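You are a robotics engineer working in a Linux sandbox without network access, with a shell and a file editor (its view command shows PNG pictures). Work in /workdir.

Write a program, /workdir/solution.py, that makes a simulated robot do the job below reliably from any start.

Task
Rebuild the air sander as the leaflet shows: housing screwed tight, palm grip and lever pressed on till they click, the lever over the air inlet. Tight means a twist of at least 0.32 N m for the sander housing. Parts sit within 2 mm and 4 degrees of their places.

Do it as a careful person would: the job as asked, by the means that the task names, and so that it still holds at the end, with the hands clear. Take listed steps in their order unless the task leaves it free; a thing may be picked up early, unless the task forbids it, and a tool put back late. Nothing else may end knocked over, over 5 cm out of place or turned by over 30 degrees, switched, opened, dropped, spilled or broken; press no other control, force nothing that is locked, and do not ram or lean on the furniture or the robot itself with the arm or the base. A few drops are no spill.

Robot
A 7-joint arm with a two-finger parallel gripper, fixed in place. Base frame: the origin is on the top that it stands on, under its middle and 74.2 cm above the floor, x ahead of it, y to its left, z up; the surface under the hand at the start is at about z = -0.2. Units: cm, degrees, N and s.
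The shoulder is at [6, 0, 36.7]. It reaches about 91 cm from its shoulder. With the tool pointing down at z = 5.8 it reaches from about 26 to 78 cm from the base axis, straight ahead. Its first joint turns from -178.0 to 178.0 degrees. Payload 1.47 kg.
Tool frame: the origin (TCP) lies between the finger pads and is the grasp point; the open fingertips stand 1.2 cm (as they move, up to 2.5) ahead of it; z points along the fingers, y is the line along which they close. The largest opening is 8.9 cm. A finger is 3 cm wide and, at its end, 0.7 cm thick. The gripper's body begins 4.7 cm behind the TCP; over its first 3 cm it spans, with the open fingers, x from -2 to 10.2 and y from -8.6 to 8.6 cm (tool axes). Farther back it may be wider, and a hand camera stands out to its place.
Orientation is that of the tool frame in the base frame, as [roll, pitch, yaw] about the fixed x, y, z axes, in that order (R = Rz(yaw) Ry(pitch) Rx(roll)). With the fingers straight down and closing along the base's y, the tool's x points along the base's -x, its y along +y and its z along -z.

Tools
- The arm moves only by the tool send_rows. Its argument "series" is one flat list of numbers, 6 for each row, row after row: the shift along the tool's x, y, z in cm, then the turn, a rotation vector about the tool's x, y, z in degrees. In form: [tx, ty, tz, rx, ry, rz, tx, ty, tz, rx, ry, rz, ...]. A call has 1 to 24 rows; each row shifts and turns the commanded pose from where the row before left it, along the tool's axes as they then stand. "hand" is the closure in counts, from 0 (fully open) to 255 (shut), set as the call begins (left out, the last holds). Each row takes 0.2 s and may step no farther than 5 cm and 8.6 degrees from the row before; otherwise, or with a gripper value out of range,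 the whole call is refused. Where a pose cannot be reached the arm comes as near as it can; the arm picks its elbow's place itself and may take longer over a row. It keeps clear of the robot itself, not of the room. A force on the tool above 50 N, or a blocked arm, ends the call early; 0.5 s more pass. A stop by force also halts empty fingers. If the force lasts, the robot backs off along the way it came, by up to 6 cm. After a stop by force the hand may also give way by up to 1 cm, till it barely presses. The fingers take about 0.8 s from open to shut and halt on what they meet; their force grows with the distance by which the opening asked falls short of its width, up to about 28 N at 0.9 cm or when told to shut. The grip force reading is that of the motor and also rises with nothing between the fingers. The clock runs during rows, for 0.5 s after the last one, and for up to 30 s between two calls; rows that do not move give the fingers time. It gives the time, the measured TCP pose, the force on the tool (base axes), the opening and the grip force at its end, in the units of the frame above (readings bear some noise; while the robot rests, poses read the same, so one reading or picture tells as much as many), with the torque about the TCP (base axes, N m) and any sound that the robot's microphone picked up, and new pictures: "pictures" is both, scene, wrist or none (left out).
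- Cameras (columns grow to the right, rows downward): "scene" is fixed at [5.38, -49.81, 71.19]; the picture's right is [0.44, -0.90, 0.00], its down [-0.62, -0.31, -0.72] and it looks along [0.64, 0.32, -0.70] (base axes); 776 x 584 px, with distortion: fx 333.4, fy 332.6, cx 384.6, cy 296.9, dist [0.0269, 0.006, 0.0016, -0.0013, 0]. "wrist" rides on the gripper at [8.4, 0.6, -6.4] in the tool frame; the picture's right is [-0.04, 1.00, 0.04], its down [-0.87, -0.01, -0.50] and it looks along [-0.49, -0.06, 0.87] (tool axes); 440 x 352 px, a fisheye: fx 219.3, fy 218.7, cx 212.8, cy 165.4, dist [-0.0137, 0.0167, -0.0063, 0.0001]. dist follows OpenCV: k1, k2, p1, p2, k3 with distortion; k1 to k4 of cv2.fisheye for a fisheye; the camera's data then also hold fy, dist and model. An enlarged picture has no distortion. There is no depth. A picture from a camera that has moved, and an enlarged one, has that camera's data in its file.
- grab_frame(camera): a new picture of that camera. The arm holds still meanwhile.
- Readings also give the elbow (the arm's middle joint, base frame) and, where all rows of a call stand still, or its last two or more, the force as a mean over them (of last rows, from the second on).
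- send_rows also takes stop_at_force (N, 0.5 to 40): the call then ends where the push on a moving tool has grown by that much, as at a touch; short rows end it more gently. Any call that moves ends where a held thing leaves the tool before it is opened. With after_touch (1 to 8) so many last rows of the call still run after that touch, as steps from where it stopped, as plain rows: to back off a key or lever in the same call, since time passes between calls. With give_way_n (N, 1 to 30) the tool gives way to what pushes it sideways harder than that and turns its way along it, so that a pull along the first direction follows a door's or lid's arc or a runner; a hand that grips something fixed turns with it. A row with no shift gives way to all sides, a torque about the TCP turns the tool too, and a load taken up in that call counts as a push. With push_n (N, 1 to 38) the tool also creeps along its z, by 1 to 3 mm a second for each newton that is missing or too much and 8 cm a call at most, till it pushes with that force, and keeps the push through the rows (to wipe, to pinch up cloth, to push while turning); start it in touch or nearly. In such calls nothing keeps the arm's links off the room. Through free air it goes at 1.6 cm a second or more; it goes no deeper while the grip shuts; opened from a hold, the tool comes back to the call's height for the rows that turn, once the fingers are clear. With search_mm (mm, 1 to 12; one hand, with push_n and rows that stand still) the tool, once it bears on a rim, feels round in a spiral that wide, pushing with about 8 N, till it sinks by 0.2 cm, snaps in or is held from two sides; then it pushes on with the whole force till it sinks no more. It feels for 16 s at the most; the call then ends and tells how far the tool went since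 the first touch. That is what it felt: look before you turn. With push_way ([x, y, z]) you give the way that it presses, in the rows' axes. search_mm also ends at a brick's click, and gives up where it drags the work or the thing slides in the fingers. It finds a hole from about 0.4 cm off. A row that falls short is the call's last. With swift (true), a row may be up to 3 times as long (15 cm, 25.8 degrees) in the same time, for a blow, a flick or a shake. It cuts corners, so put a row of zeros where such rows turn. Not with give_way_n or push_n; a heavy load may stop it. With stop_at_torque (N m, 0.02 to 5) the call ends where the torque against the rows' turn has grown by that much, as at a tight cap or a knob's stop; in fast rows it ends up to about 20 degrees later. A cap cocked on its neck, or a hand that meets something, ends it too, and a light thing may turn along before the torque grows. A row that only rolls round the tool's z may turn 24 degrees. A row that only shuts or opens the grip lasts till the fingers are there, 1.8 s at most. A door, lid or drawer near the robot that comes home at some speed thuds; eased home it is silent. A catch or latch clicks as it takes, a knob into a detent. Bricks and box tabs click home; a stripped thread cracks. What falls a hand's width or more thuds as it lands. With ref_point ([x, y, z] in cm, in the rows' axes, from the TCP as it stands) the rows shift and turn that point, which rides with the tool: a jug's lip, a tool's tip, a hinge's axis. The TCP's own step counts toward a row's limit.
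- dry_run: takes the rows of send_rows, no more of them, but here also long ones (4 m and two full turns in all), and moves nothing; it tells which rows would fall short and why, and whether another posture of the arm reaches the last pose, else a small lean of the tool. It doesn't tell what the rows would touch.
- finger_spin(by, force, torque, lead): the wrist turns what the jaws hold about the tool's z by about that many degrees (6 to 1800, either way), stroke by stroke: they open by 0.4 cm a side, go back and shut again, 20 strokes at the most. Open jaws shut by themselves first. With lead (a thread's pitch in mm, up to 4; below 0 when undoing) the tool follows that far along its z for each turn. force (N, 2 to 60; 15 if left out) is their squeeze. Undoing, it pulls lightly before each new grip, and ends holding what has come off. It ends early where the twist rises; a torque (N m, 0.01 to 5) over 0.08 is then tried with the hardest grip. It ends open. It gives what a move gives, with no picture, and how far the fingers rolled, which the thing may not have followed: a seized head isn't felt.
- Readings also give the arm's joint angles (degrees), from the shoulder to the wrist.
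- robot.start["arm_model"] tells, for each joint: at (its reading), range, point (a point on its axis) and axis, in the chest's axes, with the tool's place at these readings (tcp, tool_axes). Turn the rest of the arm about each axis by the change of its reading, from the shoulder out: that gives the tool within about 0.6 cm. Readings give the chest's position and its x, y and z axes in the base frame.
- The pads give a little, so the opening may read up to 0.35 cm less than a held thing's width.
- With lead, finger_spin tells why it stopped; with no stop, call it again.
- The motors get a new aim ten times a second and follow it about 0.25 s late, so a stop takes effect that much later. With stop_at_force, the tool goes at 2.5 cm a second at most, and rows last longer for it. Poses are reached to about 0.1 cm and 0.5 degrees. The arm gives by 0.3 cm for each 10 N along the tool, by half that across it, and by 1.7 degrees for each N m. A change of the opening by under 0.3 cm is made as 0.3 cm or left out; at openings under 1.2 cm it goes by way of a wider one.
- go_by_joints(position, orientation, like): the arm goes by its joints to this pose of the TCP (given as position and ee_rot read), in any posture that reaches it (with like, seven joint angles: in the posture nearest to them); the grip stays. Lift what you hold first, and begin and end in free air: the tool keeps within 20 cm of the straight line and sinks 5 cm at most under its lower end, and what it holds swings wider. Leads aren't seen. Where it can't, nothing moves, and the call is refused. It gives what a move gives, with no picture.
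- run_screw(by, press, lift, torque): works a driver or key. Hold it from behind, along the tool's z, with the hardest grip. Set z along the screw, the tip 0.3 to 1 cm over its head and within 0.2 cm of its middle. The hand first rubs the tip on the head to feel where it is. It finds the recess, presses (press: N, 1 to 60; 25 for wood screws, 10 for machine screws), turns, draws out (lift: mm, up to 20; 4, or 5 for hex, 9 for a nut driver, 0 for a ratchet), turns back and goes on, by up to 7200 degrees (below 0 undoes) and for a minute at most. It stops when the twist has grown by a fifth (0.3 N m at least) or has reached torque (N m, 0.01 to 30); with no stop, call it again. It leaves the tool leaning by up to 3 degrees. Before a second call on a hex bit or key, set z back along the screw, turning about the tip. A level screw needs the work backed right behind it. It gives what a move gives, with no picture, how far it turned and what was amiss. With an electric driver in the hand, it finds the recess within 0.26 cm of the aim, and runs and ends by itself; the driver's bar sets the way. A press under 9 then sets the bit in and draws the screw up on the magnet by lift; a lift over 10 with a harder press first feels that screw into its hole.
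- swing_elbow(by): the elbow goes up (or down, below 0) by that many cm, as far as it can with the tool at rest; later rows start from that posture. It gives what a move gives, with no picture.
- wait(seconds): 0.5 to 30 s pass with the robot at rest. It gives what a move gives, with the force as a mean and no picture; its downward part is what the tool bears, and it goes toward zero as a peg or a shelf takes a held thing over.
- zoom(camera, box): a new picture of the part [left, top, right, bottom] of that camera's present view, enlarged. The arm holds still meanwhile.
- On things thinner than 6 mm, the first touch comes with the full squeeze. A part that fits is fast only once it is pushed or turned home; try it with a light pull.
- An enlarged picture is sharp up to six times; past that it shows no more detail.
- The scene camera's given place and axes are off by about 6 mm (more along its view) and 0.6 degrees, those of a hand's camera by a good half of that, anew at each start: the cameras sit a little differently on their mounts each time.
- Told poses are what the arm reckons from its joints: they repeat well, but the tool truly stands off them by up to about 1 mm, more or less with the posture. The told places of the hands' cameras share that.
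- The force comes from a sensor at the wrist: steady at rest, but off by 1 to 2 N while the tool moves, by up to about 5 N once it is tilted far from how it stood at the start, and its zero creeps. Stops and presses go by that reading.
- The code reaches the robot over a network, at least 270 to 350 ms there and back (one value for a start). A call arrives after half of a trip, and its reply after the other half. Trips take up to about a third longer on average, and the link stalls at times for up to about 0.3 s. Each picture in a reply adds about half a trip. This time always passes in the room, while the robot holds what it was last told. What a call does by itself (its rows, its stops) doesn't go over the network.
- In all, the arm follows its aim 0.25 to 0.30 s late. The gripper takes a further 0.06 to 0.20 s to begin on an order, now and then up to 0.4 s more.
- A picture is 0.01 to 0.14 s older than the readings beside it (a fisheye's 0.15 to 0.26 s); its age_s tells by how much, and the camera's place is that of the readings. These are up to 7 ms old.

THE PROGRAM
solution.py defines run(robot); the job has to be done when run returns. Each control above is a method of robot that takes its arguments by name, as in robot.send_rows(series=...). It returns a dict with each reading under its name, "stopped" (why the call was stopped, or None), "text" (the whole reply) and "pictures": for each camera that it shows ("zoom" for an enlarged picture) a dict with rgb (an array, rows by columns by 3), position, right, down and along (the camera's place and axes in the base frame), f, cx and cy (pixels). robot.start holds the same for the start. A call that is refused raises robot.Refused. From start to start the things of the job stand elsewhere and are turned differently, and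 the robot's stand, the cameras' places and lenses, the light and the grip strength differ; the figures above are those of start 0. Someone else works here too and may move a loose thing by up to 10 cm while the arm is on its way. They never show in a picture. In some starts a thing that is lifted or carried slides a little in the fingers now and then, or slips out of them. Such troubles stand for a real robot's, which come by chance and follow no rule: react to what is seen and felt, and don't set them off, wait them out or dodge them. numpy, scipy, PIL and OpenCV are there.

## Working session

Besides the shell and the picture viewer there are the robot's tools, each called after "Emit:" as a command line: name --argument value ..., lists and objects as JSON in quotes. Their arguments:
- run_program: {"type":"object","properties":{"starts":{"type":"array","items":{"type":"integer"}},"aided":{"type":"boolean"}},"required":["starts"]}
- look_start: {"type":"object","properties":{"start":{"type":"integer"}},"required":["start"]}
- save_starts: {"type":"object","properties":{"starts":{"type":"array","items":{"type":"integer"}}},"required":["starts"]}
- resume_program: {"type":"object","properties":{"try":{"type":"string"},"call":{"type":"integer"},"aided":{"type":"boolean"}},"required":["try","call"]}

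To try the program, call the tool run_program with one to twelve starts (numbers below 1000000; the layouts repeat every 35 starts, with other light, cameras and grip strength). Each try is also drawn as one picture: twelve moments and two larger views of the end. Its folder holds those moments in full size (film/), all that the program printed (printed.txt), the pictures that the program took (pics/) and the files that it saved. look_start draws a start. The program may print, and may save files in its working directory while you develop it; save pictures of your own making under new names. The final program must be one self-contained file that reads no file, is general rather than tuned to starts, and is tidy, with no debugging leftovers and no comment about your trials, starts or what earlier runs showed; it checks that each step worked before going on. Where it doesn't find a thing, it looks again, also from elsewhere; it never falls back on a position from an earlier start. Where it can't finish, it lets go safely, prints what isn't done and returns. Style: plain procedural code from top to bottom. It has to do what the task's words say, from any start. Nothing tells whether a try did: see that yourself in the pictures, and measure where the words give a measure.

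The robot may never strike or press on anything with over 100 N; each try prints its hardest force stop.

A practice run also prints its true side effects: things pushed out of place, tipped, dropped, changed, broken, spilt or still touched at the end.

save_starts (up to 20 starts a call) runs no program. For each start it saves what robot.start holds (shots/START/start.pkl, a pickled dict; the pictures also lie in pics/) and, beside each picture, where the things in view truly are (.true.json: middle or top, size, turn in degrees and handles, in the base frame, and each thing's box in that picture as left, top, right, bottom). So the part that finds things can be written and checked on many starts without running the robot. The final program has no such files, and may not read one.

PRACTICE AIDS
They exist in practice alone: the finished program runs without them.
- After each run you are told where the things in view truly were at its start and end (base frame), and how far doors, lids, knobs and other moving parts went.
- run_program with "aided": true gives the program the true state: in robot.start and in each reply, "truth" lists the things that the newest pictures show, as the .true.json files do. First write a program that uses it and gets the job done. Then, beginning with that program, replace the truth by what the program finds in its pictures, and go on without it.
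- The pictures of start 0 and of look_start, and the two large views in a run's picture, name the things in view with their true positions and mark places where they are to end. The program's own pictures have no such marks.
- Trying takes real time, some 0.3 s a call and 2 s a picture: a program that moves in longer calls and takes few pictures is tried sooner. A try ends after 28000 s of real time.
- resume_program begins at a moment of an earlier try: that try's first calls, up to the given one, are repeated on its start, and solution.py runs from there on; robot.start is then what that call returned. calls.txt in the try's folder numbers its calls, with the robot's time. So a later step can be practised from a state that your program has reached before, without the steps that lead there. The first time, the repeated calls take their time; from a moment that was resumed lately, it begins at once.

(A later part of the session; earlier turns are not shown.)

```bash
cd /workdir && wc -l src/*.py && python3 build.py dev && python3 -c "import ast;ast.parse(open('solution.py').read())" && cat src/p0_head.py src/p1_arm.py
```

```text
   49 src/dev.py
   79 src/p0_head.py
  289 src/p1_arm.py
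  241 src/p2_cam.py
  173 src/p3_room.py
  342 src/p4_parts.py
  263 src/p5_handle.py
  369 src/p6_job.py
   28 src/x_collect.py
   64 src/x_drop.py
   22 src/x_slip.py
 1919 total
1805 lines
"""Rebuilds the air sander on its fixture.

Lengths are in cm and angles in degrees. A pose is a 4 x 4 matrix in the base
frame. A part's own frame has its origin in the middle of its underside, with z
up. Part sizes are nominal; their common scale is measured on the fixture.
"""
from collections import namedtuple
from itertools import product

import cv2
import numpy as np
from numpy.linalg import inv, norm
from scipy import ndimage
from scipy.optimize import least_squares
from scipy.spatial import ConvexHull
from scipy.spatial.transform import Rotation

# A bar has half its length along x, and half its width as its radius; a round part has no length.
# The face is what shows in the part's colour from above, as rings and boxes.
Part = namedtuple("Part", "length radius height colour face")
PARTS = {
    "large bearing": Part(0, 1.206, 0.844, "blue", [(0.69, 1.0)]),
    "lower plate": Part(0, 2.32, 1.48, "grey", [(0.51, 2.32)]),
    "rotor": Part(0, 1.527, 1.82, "black", [(0, 1.53)]),
    "cylinder": Part(0, 2.09, 1.86, "grey", [(1.78, 2.05)]),
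    "vane": Part(0.398, 0.144, 1.786, "brown", [(-0.4, 0.4, -0.15, 0.15)]),
    "holder": Part(7.42, 2.04, 1.015, "warm", [(-7.42, 7.42, -2.04, 2.04)]),
    "upper plate": Part(0, 2.32, 1.2, "warm", [(0.51, 2.32)]),
    "small bearing": Part(0, 1.02, 0.844, "red", [(0.68, 0.82)]),
    "housing": Part(0, 2.698, 7.56, "orange", None),
    "palm grip": Part(0, 2.69, 1.2, "black", [(0.79, 2.69)]),
    "lever": Part(3.5, 0.74, 0.97, "grey", [(-3.4, 3.4, -0.7, 0.7)]),
}

# Heights of a part's underside over the table: where it meets the work, below which it has
# entered, and at home. Then how far up the part the fingertips hold it, and their opening to press.
Seat = namedtuple("Seat", "meets entered home hold astride")
SEATS = {
    "large bearing": Seat(8.69, 8.58, 4.06, 0.15, 1.3),
    "lower plate": Seat(7.6, 7.4, 4.06, 0.3, 3.7),
    "rotor": Seat(8.69, 8.2, 5.28, 0.7, 1.3),
    "cylinder": Seat(7.12, 5.42, 5.28, 0.7, 3.2),
    "vane": Seat(7.12, 6.7, 5.28, 1.06, 1.3),
    "upper plate": Seat(8.69, 7.7, 6.88, 0.3, 2.4),
    "small bearing": Seat(8.69, 8.58, 7.64, 0.15, 1.3),
    "housing": Seat(8.69, 6.3, 3.35, 3.6, 0),
    "palm grip": Seat(10.9, 9.9, 9.12, 0.3, 2.4),
    "lever": Seat(10.9, 10.7, 10.38, 0.2, 0),
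}

ONE_WAY_UP = ("lower plate", "upper plate", "palm grip", "lever")
SHAFT_TOP = 8.69
SOCKET = -1.5  # along the lever, whose thin end is at +x
VANE_PITCH = 2.79
TOUCH, FIRM_PUSH = -5, 38  # N that end a press; any touch exceeds the first
TIGHT, AMPLY_TIGHT = 0.32, 0.44  # N m

# Where a part that catches is tried next, along and across the fingers' width.
FEELING = [(0, 0), (0.09, 0), (-0.09, 0), (0, 0.08), (0, -0.08)]

# Colour steps across an edge, from outside to inside.
ANY, DARK, LIGHT, SLOT = (0, 0, 0), (-1, -1, -1), (1, 1, 1), (0, -1, -1)
BLUE, RED, WARM, GREY = (-0.7, 0, 0.7), (0.8, -0.5, -0.3), (1, -0.7, -0.3), (1, -1.6, 1)

TILTS = (0, 10, -10, 20, -20, 30, -30, 40, 45, 50, 60)  # of the hand, to reach a part
EDGE_DOUBT = 2.0  # pixels

WORK = ("work", "shaft")  # the blocks that the hand may close in on
WIDEST = 8.88
HOVER = 4.5
SURVEY_DISTANCE = 46
LOOK_DISTANCE = 30
ROOM_HEIGHT = 30  # nothing on the table is taken to be taller
ROOM_CELL = 1.0

arm = {}    # the robot, its last readings and the commanded pose
world = {}  # everything that has been measured


# ---------------------------------------------------------------- geometry

def shift(x, y, z):
    pose = np.eye(4)
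    pose[:3, 3] = x, y, z
    return pose


def spin(axes, degrees):
    pose = np.eye(4)
    pose[:3, :3] = Rotation.from_euler(axes, degrees, degrees=True).as_matrix()
    return pose


def moved(x):
    """The pose for three shifts and a rotation vector."""
    pose = shift(*x[:3])
    pose[:3, :3] = Rotation.from_rotvec(x[3:6], degrees=True).as_matrix()
    return pose


def above(pose, height):
    return shift(0, 0, height) @ pose


def carried(pose, points):
    return np.asarray(points) @ pose[:3, :3].T + pose[:3, 3]


def wrap(degrees, period=360):
    return (degrees + period / 2) % period - period / 2


def likeliest(pairs):
    """The pair of a score and a pose that scores highest."""
    return max(pairs, key=lambda pair: pair[0])


def direction(vector):
    return np.degrees(np.arctan2(vector[..., 1], vector[..., 0]))


def bearing(point):
    """The direction in which a point lies from the arm's first joint."""
    return direction(point - arm["shoulder"])


def reach(point):
    return norm((point - arm["shoulder"])[..., :2], axis=-1)


def on_table(points):
    return points * np.array([1, 1, 0]) + [0, 0, world["table"]]


def height_of(point):
    """The nominal height of a point over the table."""
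    return (point[2] - world["table"]) / world["scale"]


def heading_of(pose):
    return direction(pose[..., :3, 0])


def lean(pose):
    return np.degrees(np.arccos(np.clip(pose[2, 2], -1, 1)))


def pointing_down(heading, tilt=0, roll=0):
    """Fingers down with the camera's side toward heading; a tilt swings the fingertips that way."""
    return spin("z", heading) @ spin("x", 180 + roll) @ spin("y", tilt)


# ---------------------------------------------------------------- the arm's shape and reach

def fingertip(opening):
    """How far the fingertips stand ahead of the TCP."""
    return np.sqrt(5.5 ** 2 - (opening / 2 - 0.9) ** 2) - 3


def forward(joints):
    """Tool poses, joint axes and points on those axes, for rows of joint angles."""
    model = arm["model"]
    pose = np.tile(shift(*arm["chest"]), (len(joints), 1, 1))
    axes, points = [], []
    for axis, point, angles in zip(model["axis"], model["point"], (joints - model["at"]).T):
        axes.append(pose[:, :3, :3] @ axis)
        points.append(pose[:, :3, :3] @ point + pose[:, :3, 3])
        turn = Rotation.from_rotvec(np.outer(angles, axis) / norm(axis), degrees=True).as_matrix()
        pose[:, :3, :3] = pose[:, :3, :3] @ turn
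        pose[:, :3, 3] = points[-1] - pose[:, :3, :3] @ point
    tool = shift(*model["tcp"])
    tool[:3, :3] = np.transpose(model["tool_axes"])
    return pose @ tool, np.stack(axes, 1), np.stack(points, 1)


def postures(poses, like=None):
    """Joint angles for tool poses, NaN where out of reach. The elbow stays up, or as in like."""
    poses = np.array(poses)
    low, high = np.transpose(arm["model"]["range"]) + [[3], [-3]]
    high[0], low[1], low[3], high[3], low[5] = 112, -40, 38, 174, -82
    joints = np.tile([0., 20, 0, 115, 0, 40, 0] if like is None else like, (len(poses), 1))
    if like is None:
        joints[:, 0] = bearing(poses[:, :3, 3] - 25 * poses[:, :3, 2])
        joints[:, 6] = wrap(joints[:, 0] - direction(poses[:, :3, 1]) - 90)
    for _ in range(30):
        now, axes, points = forward(joints)
        turn = Rotation.from_matrix(poses[:, :3, :3] @ now[:, :3, :3].swapaxes(1, 2))
        error = np.c_[(poses - now)[:, :3, 3] / 30, turn.as_rotvec()]
        rates = np.dstack([np.cross(axes, now[:, None, :3, 3] - points) / 30, axes])
        rates[:, 2] = 0
        pull = np.linalg.solve(rates.swapaxes(1, 2) @ rates + 1e-3 * np.eye(6), error[..., None])
        step = np.degrees(rates @ pull)[..., 0]
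        joints += step / np.maximum(1, abs(step).max(1, keepdims=True) / 20)
        joints[:, :6] = np.clip(joints, low, high)[:, :6]
    joints[:, 6] = wrap(joints[:, 6])
    joints[(norm(error, axis=1) > 2e-3) | (abs(joints[:, 6]) > high[6])] = np.nan
    return joints


def hand_balls(opening):
    """Balls (x, y, z, radius) in the tool frame that cover the hand."""
    tip, half = fingertip(opening), opening / 2
    x, y, z = arm["camera"][:3, 3]
    balls = [(0, 0, -10, 4.3), (0, 0, -14.5, 4.8), (0, 0, -19, 5.2), (0, 0, -24, 6),
             (-3.8, 0, -9.3, 2.5), (-3.8, 0, -11.5, 2.5), (5, 0, -10, 3)]
    for side in (-1, 1):
        balls += [(along, side * (half + 0.35), tip - back, 0.35)
                  for along in (-1.15, 0, 1.15) for back in (0.35, 1.6, 3.2)]
        balls += [(0, side * (half + out), tip - back, size)
                  for out, back, size in ((0.8, 1.8, 0.8), (1.3, 3.8, 1.4), (2.0, 6.0, 1.9))]
        balls += [(0, side * (half + 2.4), -6, 2.4), (0, side * 1.8, -7, 2.6),
                  (x, y + side, z - 0.7, 2.7)]
    return np.array(balls)


def hand_height(pose, opening):
    """How far the hand's lowest point is over the table."""
    balls = hand_balls(opening)
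    return (carried(pose, balls[:, :3])[:, 2] - balls[:, 3]).min() - world["table"]


def clearance(joints, opening, skip=(), load=()):
    """For rows of joint angles, the least gap between the arm with its load and anything else."""
    gap = np.full(len(joints), -99.0)
    valid = ~np.isnan(joints[:, 0])
    if not valid.any():
        return gap
    poses, _, points = forward(joints[valid])
    balls = np.vstack([hand_balls(opening), *load])
    forearm = np.stack([points[:, 5] + share * (points[:, 3] - points[:, 5])
                        for share in (0, 0.25, 0.5)], 1)
    at = np.hstack([balls[:, :3] @ poses[:, :3, :3].swapaxes(1, 2) + poses[:, None, :3, 3], forearm])
    size = np.r_[balls[:, 3], 6, 6.5, 6.5]
    free = (distance_to_things(at, skip) - size).min(1)
    floor = (at[..., 2] - size).min(1) - world["table"]
    gap[valid] = np.where(floor < 0, floor - 5, free)
    return gap


def distance_to_blocks(at, skip=()):
    """From points to the nearest block: x, y, heading, half length, half width, rounding and top."""
    x, y, heading, length, width, rounding, top = np.transpose(
        [block for name, group in world["blocks"].items() if name not in skip for block in group])
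    local = (at[..., :1] - x + 1j * (at[..., 1:2] - y)) * np.exp(-1j * np.radians(heading))
    beside = np.hypot((abs(local.real) - length).clip(0), (abs(local.imag) - width).clip(0))
    return np.hypot((beside - rounding).clip(0), (at[..., 2:] - top).clip(0)).min(-1)


def distance_to_things(at, skip=()):
    """From points to the bulky things and to the blocks that stand for all the others."""
    bulky = at[..., 2] - ROOM_HEIGHT
    if "room" in world:
        cells = np.moveaxis((at - world["floor"][0, 0]) / ROOM_CELL, -1, 0)
        bulky = ndimage.map_coordinates(world["room"], cells, order=1, mode="nearest")
    return np.minimum(bulky, distance_to_blocks(at, skip))


def room_at(poses, opening, skip=()):
    """The clearance at each of some tool poses, for an arm that comes down to it from above."""
    gaps = clearance(postures([*poses, *above(np.array(poses), HOVER)]), opening, skip)
    return gaps.reshape(2, -1).min(0)


# ---------------------------------------------------------------- moving

def note(reply):
    """Keeps the readings of a reply."""
    arm["pose"] = shift(*reply["position"]) @ spin("xyz", reply["ee_rot"])
    arm["joints"] = np.array(reply["joint angles"], float)
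    arm["width"] = reply["width"]
    arm["force"] = np.array(reply["ft_force"], float)
    arm["twist"] = reply["torque"][2]
    arm["steady"] = False
    if "heard" in reply["text"]:
        arm["heard"] += reply["text"].split("heard", 1)[1]
    if "left the tool" in reply["text"]:
        settle()  # till the fingers have shut on whatever is left
    if "the measured one" in reply["text"] or "out of reach" in reply["text"]:
        arm["aim"] = arm["pose"]
    return reply


def settle():
    if not arm["steady"]:
        note(arm["robot"].wait(seconds=0.5))
        arm["steady"] = True


def send(rows, **options):
    return note(arm["robot"].send_rows(series=np.ravel(rows).astype(float).tolist(), **options))


def slide(way, step=2.0, **options):
    """Shifts the commanded pose along a straight way. False if something stopped it."""
    start, way = arm["aim"], np.array(way, float)
    count = int(np.clip(np.ceil(norm(way) / step), 1, 24))
    arm["aim"] = shift(*way) @ start
    reply = send([np.r_[way @ start[:3, :3] / count, 0, 0, 0]] * count, **options)
    if reply["stopped"] and arm["aim"] is not arm["pose"]:
        share = (arm["pose"] - start)[:3, 3] @ way / max(way @ way, 1e-6)
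        arm["aim"] = shift(*(np.clip(share, 0, 1) * way)) @ start
    return not reply["stopped"]


def rise(height, step=2.0, **options):
    return slide([0, 0, height], step, **options)


def counts(opening):
    return int(np.clip(round(255 * (1 - opening / WIDEST)), 0, 255))


def set_opening(opening):
    if abs(opening - arm["width"]) > 0.1:
        send(np.zeros((2, 6)), hand=counts(opening))


def swing(goal, joints, splits=2):
    """A move by the joints, in halves if the robot finds no way in one go. True if it arrived."""
    angles = Rotation.from_matrix(goal[:3, :3]).as_euler("xyz", degrees=True)
    try:
        reply = arm["robot"].go_by_joints(position=goal[:3, 3].tolist(), orientation=angles.tolist(),
                                          like=joints.tolist())
    except arm["robot"].Refused:
        halfway = (arm["joints"] + joints) / 2
        return (splits > 0 and swing(forward(halfway[None])[0][0], halfway, splits - 1)
                and swing(goal, joints, splits - 1))
    arm["aim"] = goal
    return not note(reply)["stopped"]


def drawn_back(pose, height):
    """A pose raised to at least that height and drawn toward the middle of the arm's range."""
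    place = pose[:3, 3]
    up = max(0, world["table"] + height - place[2])
    outward = np.clip(np.clip(reach(place), 32, 62) - reach(place), -0.6 * up, 0.6 * up)
    return shift(*carried(spin("z", bearing(place)), [outward, 0, up])) @ pose


def travel(goal, skip=()):
    """Goes through free air to a pose, by the lowest way that is clear. True if it arrived."""
    start, last = arm["joints"], postures([goal])[0]
    ends = clearance(np.array([start, last]), arm["width"], skip, arm["load"])
    wanted = min(2.0, ends.min() - 0.2)
    routes = []
    for height in (0, 9, 14, 19, 26, 36, 48, 56):
        out, back = drawn_back(arm["pose"], height), drawn_back(goal, height)
        stops = np.array([start, postures([out], start)[0], postures([back])[0], last])
        stops = stops[~np.isnan(stops[:, 0]) | [False, False, False, True]]
        path = np.vstack([np.linspace(a, b, 30) for a, b in zip(stops, stops[1:])])
        sink = min(arm["pose"][2, 3], goal[2, 3]) - forward(np.nan_to_num(path))[0][:, 2, 3].min()
        gap = clearance(path, arm["width"], skip, arm["load"]).min()
        routes.append((min(gap, wanted) - 0.01 * (sink > 1), -height, stops))
        if routes[-1][0] >= wanted:
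            break
    gap, _, stops = max(routes, key=lambda route: route[:2])
    log("travel", goal[:3, 3], "ends", ends, "gap", gap, "via", -_)  #D
    if gap < min(-0.1, ends[0] - 0.3):
        return False
    for a, b in zip(stops, stops[1:]):
        pieces = int(np.ceil((abs(b - a) / [40, 50, 40, 70, 60, 60, 140]).max()))
        for joints in np.linspace(a, b, pieces + 1)[1:]:
            if min(abs(joints - arm["joints"]).max(), abs(joints - last).max()) > 1:
                if not swing(forward(joints[None])[0][0], joints):
                    return False
    return swing(goal, last)
```

```bash
cd /workdir && cat src/p2_cam.py src/p3_room.py
```

```text
# ---------------------------------------------------------------- pictures

def as_view(picture):
    """A picture with the told pose of its camera. The whites of wide pictures hint at the colour cast."""
    told, rgb = shift(*picture["position"]), picture["rgb"].astype("f")
    told[:3, :3] = np.transpose([picture["right"], picture["down"], picture["along"]])
    if picture.get("model") == "fisheye":
        arm["white"] = np.median(rgb[rgb.min(2) >= np.percentile(rgb.min(2), 92)], 0) + 1
    soft = cv2.GaussianBlur(rgb * np.sqrt(arm["white"][1] / arm["white"]), (0, 0), 0.8)
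    return dict(picture, told=told, soft=soft, grain=np.median(abs(np.diff(soft, axis=0))) + 0.1)


def eye(view):
    return view["told"] @ world["mount"]


def pixels(view, points):
    """Where points that are given in the camera's frame show in its picture."""
    flat, depth = points[..., :2], points[..., 2:]
    if view.get("model") == "fisheye":
        aside = norm(flat, axis=-1, keepdims=True) + 1e-9
        angle = np.arctan2(aside, depth)
        bent = angle * np.polyval([*view["dist"][::-1], 1], np.minimum(angle, 1.3) ** 2)
        return flat / aside * bent * [view["f"], view["fy"]] + [view["cx"], view["cy"]]
    return flat / np.maximum(depth, 1e-3) * view["f"] + [view["cx"], view["cy"]]


def sample(view, points, image=None):
    """The picture's colours at a grid of points in the base frame; 0 outside of it."""
    at = pixels(view, carried(inv(eye(view)), points)).astype("f")
    return cv2.remap(view["soft"] if image is None else image, at, None, cv2.INTER_LINEAR)


def whole_view():
    settle()
    return as_view(arm["robot"].grab_frame(camera="wrist")["pictures"]["wrist"])


def close_view(point, radius):
    """An enlarged picture of what lies within a radius of a point."""
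    settle()
    lens = arm["lens"]
    size = np.array(lens["rgb"].shape[1::-1])
    seen = carried(inv(arm["pose"] @ arm["camera"] @ world["mount"]), point)
    half = np.clip(lens["f"] * np.arctan2(radius, norm(seen)), 30, size.min() / 2)
    middle = np.clip(pixels(lens, seen), half, size - half)
    box = np.r_[middle - half, middle + half].tolist()
    return as_view(arm["robot"].zoom(camera="wrist", box=box)["pictures"]["zoom"])


def look_down_on(point, distance, apart=0):
    """Brings the camera steeply over a point, at least so far from where it is.

    The camera's told pose is truest while the forearm is not rolled far.
    """
    set_opening(WIDEST)
    camera = pointing_down(0, 18) @ shift(*-arm["camera"][:3, 3])
    ways = np.array([(slant, turn) for slant in range(-48, 37, 12)
                     for turn in (0, 45, -45, 90, -90, 135, -135, 165, -165)])
    poses = np.array([shift(*point) @ spin("z", bearing(point)) @ spin("y", slant) @ spin("z", turn)
                      @ shift(0, 0, distance) @ camera for slant, turn in ways])
    joints = postures(poses)
    usable = norm(((poses - arm["pose"]) @ arm["camera"])[:, :3, 3], axis=1) >= apart
    usable &= clearance(joints, arm["width"]) > 1.5
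    costs = abs(ways + [1, 0]) @ [1, 0.03] + 0.4 * (abs(joints[:, 4]) - 30).clip(0)
    return any(travel(pose) for pose in poses[usable][costs[usable].argsort()[:3]])


def table_grid(middle, half, cell):
    """Level points around a point, with rows along y and columns along x."""
    steps = np.arange(-round(half / cell), round(half / cell) + 1) * cell
    x, y = np.meshgrid(steps, steps)
    return np.dstack([x, y, 0 * x]) + middle


def ramp(value, low, high):
    return np.clip((value - low) / (high - low), 0, 1).astype("f")


def tones(rgb):
    """Redness, blueness and brightness, as logarithms."""
    red, green, blue = np.moveaxis(np.log(rgb + 10.0), -1, 0)
    return red - green, blue - green, green


def colours(view):
    """How well each pixel matches each colour class, judged against the table's green."""
    if "colours" not in view:
        red, blue, light = tones(view["soft"])
        green = (red < -0.1) & (blue < 0) & (red + blue < -0.25)
        if green.mean() > 0.1:
            world["green"] = [np.median(tone[green]) for tone in (red, blue, light)]
        r, b, level = world["green"]
        like = (red * r + blue * b) / (r * r + b * b)
        unlike = abs(red * b - blue * r) / (r * r + b * b)
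        table = ramp(like, 0.4, 0.7) * ramp(unlike / np.maximum(like, 1), 0.6, 0.35)
        warm = ramp(red - blue, 0.22, 0.44) * ramp(red, -0.15, -0.03)
        cold = ramp(blue - red, 0.28, 0.5) * ramp(blue, 0, 0.15)
        plain = (1 - table) * (1 - warm) * (1 - cold)
        dark = ramp(light - level, -0.5, -0.75)
        view["colours"] = dict(
            table=table, warm=warm, blue=cold, black=plain * dark, grey=plain * (1 - dark),
            red=ramp(red, 0.05, 0.3) * ramp(blue, -0.45, -0.25), orange=warm * ramp(red, 0.3, 0.45),
            brown=ramp(red, 0.35, 0.5), any=1 - table)
    return view["colours"]


def lumps(mask):
    """The connected pieces of a mask, the largest first."""
    labels, _ = ndimage.label(mask)
    return [labels == i + 1 for i in np.argsort(-np.bincount(labels.ravel())[1:])[:40]]


def hull_of(mask, corners=None):
    """The filled convex hull of a mask, or of some corners in a mask of that shape."""
    corners = np.argwhere(mask)[:, ::-1] if corners is None else corners
    hull = cv2.convexHull(corners.round().astype(np.int32))
    return cv2.fillConvexPoly(np.zeros(mask.shape[:2], np.uint8), hull, 1) > 0


def covered(view, points):
    """The pixels that the hull of some points covers."""
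    return hull_of(view["rgb"], pixels(view, carried(inv(eye(view)), points)))


def outside(shapes, pose, points, camera):
    """How far level points lie outside of some posed shapes, as they show from a camera's place.

    A shape is a ring (inner, outer), a box (left, right, near, far) or the corners of a solid.
    """
    ways = carried(spin("z", heading_of(pose) + 7.5), circle(1, 0, count=24)[:, :3]).T
    away, gaps = norm(points, axis=-1), []
    for shape in shapes:
        if len(shape) == 2:
            gaps.append(np.maximum(shape[0] - away, away - shape[1]))
            continue
        solid = carried(pose, shape if len(shape) > 4 else [(x, y, 0) for x in shape[:2] for y in shape[2:]])
        shadow = camera + (solid - camera) * camera[2] / (camera[2] - solid[:, 2:])
        gaps.append((points @ ways - (shadow @ ways).max(0)).max(-1))
    return np.min(gaps, 0)


def mean_over(image, kernel):
    return cv2.filter2D(image, -1, kernel / kernel.sum(), borderType=cv2.BORDER_CONSTANT)


def best_match(views, grid, colour, shapes, headings, allowed=1, ground=0):
    """The score and the pose of the place on a grid where a coloured shape stands out best.

    Around it there has to be table, or other ground that is known.
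    """
    cell = grid[0, 1, 0] - grid[0, 0, 0]
    around = table_grid(0, 1.2 * max(np.abs(shape).max() for shape in shapes) + 1.6, cell / world["scale"])
    seen = [((eye(view)[:3, 3] - grid.mean((0, 1))) / world["scale"],
             sample(view, grid, colours(view)[colour]), sample(view, grid, 1 - colours(view)[colour]),
             np.maximum(sample(view, grid, colours(view)["table"]), ground)) for view in views]

    def matched(heading):
        score = allowed
        for camera, match, other, table in seen:
            away = outside(shapes, spin("z", heading), around, camera)
            score = score * mean_over(match, ramp(away, cell / 2, -cell / 2))
            score *= mean_over(other, abs(away - 0.35) < 0.25) ** 2
            score *= ramp(mean_over(table, abs(away - 1.2) < 0.3), -0.15, 0.7)
        return abs(score.max()) ** (1 / len(views)), heading, score.argmax()

    best = max(map(matched, headings))
    if len(headings) > 1:
        best = max(map(matched, best[1] + np.arange(-4.5, 5, 1.5)))
    return best[0], shift(*grid.reshape(-1, 3)[best[2]]) @ spin("z", best[1])


# ---------------------------------------------------------------- fitting shapes to pictures

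def circle(radius, height, contrast=(0, 0, 0), arc=(0, 360), count=48):
    """An outline: rows of point, tangent and the colour step to look for (zeros: any)."""
    angle = np.radians(np.linspace(*arc, 2 * count + 1)[1::2])
    x, y, zero = np.cos(angle), np.sin(angle), 0 * angle
    return np.c_[radius * x, radius * y, zero + height, -y, x, zero, np.tile(contrast, (count, 1))]


def line(start, end, contrast=(0, 0, 0), count=8):
    """A straight outline; the colour step is from its right side to its left."""
    points = np.linspace(start, end, count + 2)[1:-1]
    return np.c_[points, np.tile([*np.subtract(end, start), *contrast], (count, 1))]


def strip(profile, half_width, contrast):
    """The outlines around a strip that follows a profile of x and z."""
    rim = [(x, -half_width, z) for x, z in profile] + [(x, half_width, z) for x, z in profile[::-1]]
    return [line(a, b, contrast, 12) for a, b in zip(rim, rim[1:] + rim[:1])]


def find_edges(view, outline, pose, span):
    """Looks across an outline, posed in the camera's frame, for the nearest strong edges."""
    at = pixels(view, carried(pose, outline[:, :3]))
    along = pixels(view, carried(pose, outline[:, :3] + 1e-3 * outline[:, 3:6])) - at
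    along /= norm(along, axis=1, keepdims=True) + 1e-12
    normal, steps = along[:, ::-1] * [-1, 1], np.arange(-span - 1, span + 1.01, 0.5)
    across = at[:, None] + normal[:, None] * steps[:, None]
    band = np.mean([cv2.remap(view["soft"], (across + aside * along[:, None]).astype("f"), None,
                              cv2.INTER_CUBIC, borderMode=cv2.BORDER_REPLICATE)
                    for aside in (-4, -2, 0, 2, 4)], 0)
    change, contrast = band[:, :-2] - band[:, 2:], outline[:, None, 6:]
    size = norm(contrast, axis=2)
    slope = np.where(size > 0, (change * contrast).sum(2) / (size + 1e-9), 0.7 * norm(change, axis=2))
    peaks = slope * (slope == ndimage.maximum_filter1d(slope, 3))
    best = np.argmax(peaks[:, 1:-1] * np.exp(-0.5 * (steps[2:-2] / span) ** 2), 1)
    before, peak, after = (slope[np.arange(len(at)), best + i] for i in range(3))
    nudge = np.clip(0.5 * (before - after) / np.minimum(before - 2 * peak + after, -1e-6), -1, 1)
    inside = ((at > 3) & (at < np.array(view["rgb"].shape[1::-1]) - 4)).all(1)
    weight = inside * ramp(peak / view["grain"], 2.2, 5) * (peak >= np.maximum(before, after))
    return at + (steps[best + 2] + 0.5 * nudge)[:, None] * normal, normal, weight


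def fit_edges(views, outlines, posed, x, spans, spread):
    """Adjusts x till the outlines, at posed(x, view) in each camera's frame, lie on edges.

    Gives x and, for each point of the outlines, whether an edge was found there.
    """
    first = x = np.array(x, float)

    def gaps(x):
        return np.concatenate([
            ((pixels(view, carried(posed(x, view), outline[:, :3])) - at) * normal).sum(1)
            for view, outline, (at, normal, _) in zip(views, outlines, edges)])

    for span in spans:
        edges = [find_edges(view, outline, posed(x, view), span)
                 for view, outline in zip(views, outlines)]
        seen = np.concatenate([found[2] for found in edges])
        gap = gaps(x)
        rates = np.transpose([(gaps(x + 0.01 * way) - gap) / 0.01 for way in np.diag(spread)])
        step = np.zeros(len(x))
        for tolerance in np.geomspace(span, max(0.5, span / 5), 6):
            trusted = rates.T * seen / (1 + ((gap + rates @ step) / tolerance) ** 2) / EDGE_DOUBT ** 2
            step = np.linalg.solve(trusted @ rates + np.eye(len(x)), (first - x) / spread - trusted @ gap)
        x = x + step * spread
    return x, (seen > 0.2) & (abs(gaps(x)) < 1.5)


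# ---------------------------------------------------------------- the fixture and the room

def spot_fixture(view, around):
    """The place of a yellow ring on a blue plate with bare table around it, or None."""
    grid = table_grid([*around[:2], world["table"] + 0.7], 48, 0.2)
    away = norm(table_grid(0, 10, 0.2), axis=-1)
    blue, warm, table = (sample(view, grid, colours(view)[name]) for name in ("blue", "warm", "table"))
    score = mean_over(1 - table, away < 6) * ramp(mean_over(blue, abs(away - 5) < 1), 0, 0.4)
    score *= mean_over(1 - blue, away < 3.6) * ramp(mean_over(warm, abs(away - 3.4) < 0.6), 0, 0.2)
    score *= ramp(mean_over(table, away > 9), 0.2, 0.6) * (abs(reach(grid) - 52) < 26)
    log("fixture", grid.reshape(-1, 3)[score.argmax()], score.max())  #D
    return grid.reshape(-1, 3)[score.argmax()] - [0, 0, 0.7] if score.max() > 0.4 else None


def find_fixture(scene):
    """Looks first where the room's camera is aimed, then to both sides of that."""
    aim = scene["position"] - scene["along"] * scene["position"][2] / scene["along"][2]
    for side in (0, 40, -40, 80, -80, 20, -20):
        way = spin("z", np.clip(bearing(aim) + side, -80, 80))
        place = carried(shift(*arm["shoulder"][:2], 0) @ way, [52, 0, 0])
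        for _ in range(2):
            seen = place is not None and look_down_on(place, SURVEY_DISTANCE)
            place = spot_fixture(whole_view(), place) if seen else None
        if place is not None:
            return place
    return None


def survey(middle):
    """Wide and enlarged pictures from above a point and from a ring around it."""
    ring = carried(shift(*middle) @ spin("z", bearing(middle) - 30), circle(29, 0, count=6)[:, :3])
    wide, close = [], []
    for point in [*ring, middle]:
        if look_down_on(point, SURVEY_DISTANCE) or look_down_on(point, SURVEY_DISTANCE + 10):
            wide.append(whole_view())
            close.append((close_view(point, 21), point, 22))
    return wide, close


def fixture_outline(view, foot):
    """The edges of the shaft's tip, the flange and the yellow pad that a view can show."""
    sight = foot - eye(view)[:3, 3]
    far, aside = direction(sight), norm(sight[:2])
    half = 180 - np.degrees(np.arccos(min(1, 2.4 / aside)))
    bright, yellow = (0.33, 0.33, 0.33), (0.5, 0.5, -1)
    edges = [circle(2.36, 3.94, bright, (far - half, far + half)), circle(0.464, 8.59, count=36),
             circle(3.54, 0.69, yellow, (far + 100, far + 260) if aside > 3 else (0, 360))]
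    if aside > 3:
        edges.append(circle(2.35, 3.38, bright, (far + half + 10, far + 350 - half), 30))
    return np.vstack(edges)


def measure_fixture(guess):
    """Finds the fixture's place and scale, and how the camera truly sits on the hand."""
    over = shift(*-arm["camera"][:2, 3], 0)
    steep, slanted = [], []
    for turn, height, offset in ((0, 26, over), (-120, 15.5, over), (-120, 14.5, None), (0, 14.5, None),
                                 (0, 15.5, over), (120, 24, over), (120, 15.5, over), (120, 14.5, None)):
        pose = above(shift(*guess), height) @ pointing_down(bearing(guess) + turn)
        if travel(pose if offset is None else pose @ offset):
            view = close_view(guess + [0, 0, 4], 4.2)
            (slanted if offset is None else steep).append(view)
    if len(steep) < 3 or not slanted:
        return False
    return fit_fixture(steep, slanted, guess)


def mounted(x):
    """The camera's true pose against its told one, for a shift across the tool and a turn."""
    return moved(np.r_[[x[0], x[1], 0] @ arm["camera"][:3, :3], x[2:5]])


def spot_pad(view, guess):
    """The pixels of the yellow pad's rim, in a view from above."""
    grid, radii = table_grid(guess + [0, 0, 0.7], 6, 0.06), np.arange(3.1, 4.3, 0.06)
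    warm, away = sample(view, grid, colours(view)["warm"]), norm(table_grid(0, 4.4, 0.06), axis=-1)
    scores = np.array([mean_over(warm, abs(away - radius + 0.1) < 0.1)
                       - mean_over(warm, abs(away - radius - 0.1) < 0.1) for radius in radii])
    size, row, column = np.unravel_index(scores.argmax(), scores.shape)
    return pixels(view, carried(inv(eye(view)), circle(radii[size], 0)[:, :3] + grid[row, column]))


def fit_fixture(steep, slanted, guess):
    """Fits the camera's mount and the fixture's place and scale: first to the pad, then to all edges."""
    def posed(x, view):
        return inv(view["told"] @ mounted(x)) @ shift(*x[5:8]) @ np.diag([x[8], x[8], x[8], 1])

    def gaps(x):
        return np.ravel([pixels(view, carried(posed(x, view), circle(3.54, 0.69)[:, :3])) - rim
                         for view, rim in zip(steep, rims)])

    rims, views = [spot_pad(view, guess) for view in steep], steep + slanted
    first, spread = np.r_[np.zeros(5), guess, 1.05], np.r_[[0.3] * 5, 2, 2, 1, 0.05]
    x = least_squares(lambda x: np.r_[gaps(x) / 10, (x - first) / spread], first, x_scale="jac").x
    log("coarse", x, abs(gaps(x)).mean())  #D
    x, found = fit_edges(views, [fixture_outline(view, x[5:8]) for view in views], posed, x,
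                         (14, 10, 7, 5, 3, 2, 2), spread)
    log("fine", x, found.mean())  #D
    if found.mean() > 0.6:
        world.update(mount=mounted(x), foot=x[5:8], table=x[7], scale=x[8])
    return found.mean() > 0.6


def on_shaft(height, heading=0.0):
    """The pose on the shaft's axis at a nominal height over the table."""
    return above(shift(*world["foot"]), height * world["scale"]) @ spin("z", heading)


def touch_shaft():
    """Ties the heights in the pictures to the fingertips, by a light touch on the shaft's tip."""
    tip = above(on_shaft(SHAFT_TOP), fingertip(0)) @ pointing_down(bearing(world["foot"]))
    set_opening(0)
    if not travel(above(tip, 2), WORK):
        return False
    touched = not rise(-3.5, 0.2, stop_at_force=3)
    settle()
    error = arm["pose"][2, 3] - tip[2, 3]
    log("touch", error, arm["force"])  #D
    rise(4)
    set_opening(WIDEST)
    world["mount"] = shift(*-error * arm["camera"][2, :3]) @ world["mount"]
    world["foot"][2] = world["table"] = world["table"] + error
    return touched


def map_room(views):
    """Maps the bulky things: space is free where some picture shows the table through it."""
    floor = table_grid(world["foot"], 66, ROOM_CELL)
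    levels = np.arange(0, ROOM_HEIGHT + 15, ROOM_CELL)[:, None, None]
    cells = np.vstack([floor + [0, 0, level] for level in levels.ravel()])
    free = np.any([sample(view, cells, cv2.erode(colours(view)["table"], None)) > 0.5
                   for view in views], 0).reshape(-1, *floor.shape[:2]) | (levels > ROOM_HEIGHT)
    away = (floor - world["foot"])[..., :2]
    taken = hull_of(lumps(free[0])[0]) & ~free[0] & (reach(floor) > 27) & (norm(away, axis=-1) > 9)
    taken &= distance_to_blocks(floor) > 2.5
    solid = levels < np.zeros(taken.shape)
    for rank, lump in enumerate(lumps(ndimage.binary_opening(taken))):
        thing = ndimage.binary_dilation(hull_of(lump), iterations=4) & ~free
        if rank == 0:
            # The largest is the leaflet, which leans back from its front edge.
            ways = circle(1, 0, count=360)[:, :2]
            front = (away[lump] @ ways.T).min(0)
            solid |= thing & (levels < 2.2 * (away @ ways[front.argmax()] - front.max() + 0.5))
        elif thing[:round(12 / ROOM_CELL)].all(0).any():
            solid |= thing
    world["room"] = (ndimage.distance_transform_edt(~solid.T) - 0.3) * ROOM_CELL
    world.update(floor=floor, bare=free[0])


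def block_at(pose, length, width, rounding, top):
    """A block of some nominal size around a pose."""
    return (*pose[:2, 3], heading_of(pose), *world["scale"] * np.array([length, width, rounding]),
            on_shaft(top)[2, 3])


def block_work(radius, top):
    """Lets the shaft, and a post of that nominal size, count as blocks."""
    world["blocks"]["work"] = [block_at(on_shaft(0), 0, 0, radius, top)]
    world["blocks"]["shaft"] = [block_at(on_shaft(0), 0, 0, 0.5, SHAFT_TOP)]


def block_plate(view):
    """Lets the fixture's plate and what stands on it count as blocks."""
    _, pose = best_match([view], table_grid(world["foot"] + [0, 0, 0.5], 11, 0.2), "any",
                         [(-6.4, 6.4, -4.4, 4.4)], range(0, 180, 3))
    plate = on_shaft(0, heading_of(pose))
    world["blocks"].update(
        plate=[block_at(plate, 6.45, 4.45, 0, 0.55), block_at(plate, 0, 0, 3.55, 0.7)],
        clamps=[block_at(plate, 5.65, 0.92, 0, 2.1), block_at(plate, 0, 0, 3.1, 2.2)],
        bolts=[block_at(sized(plate) @ shift(x, y, 0), 0, 0, 0.45, 0.9)
               for x in (-5.4, 5.4) for y in (-3.35, 3.35)])
```

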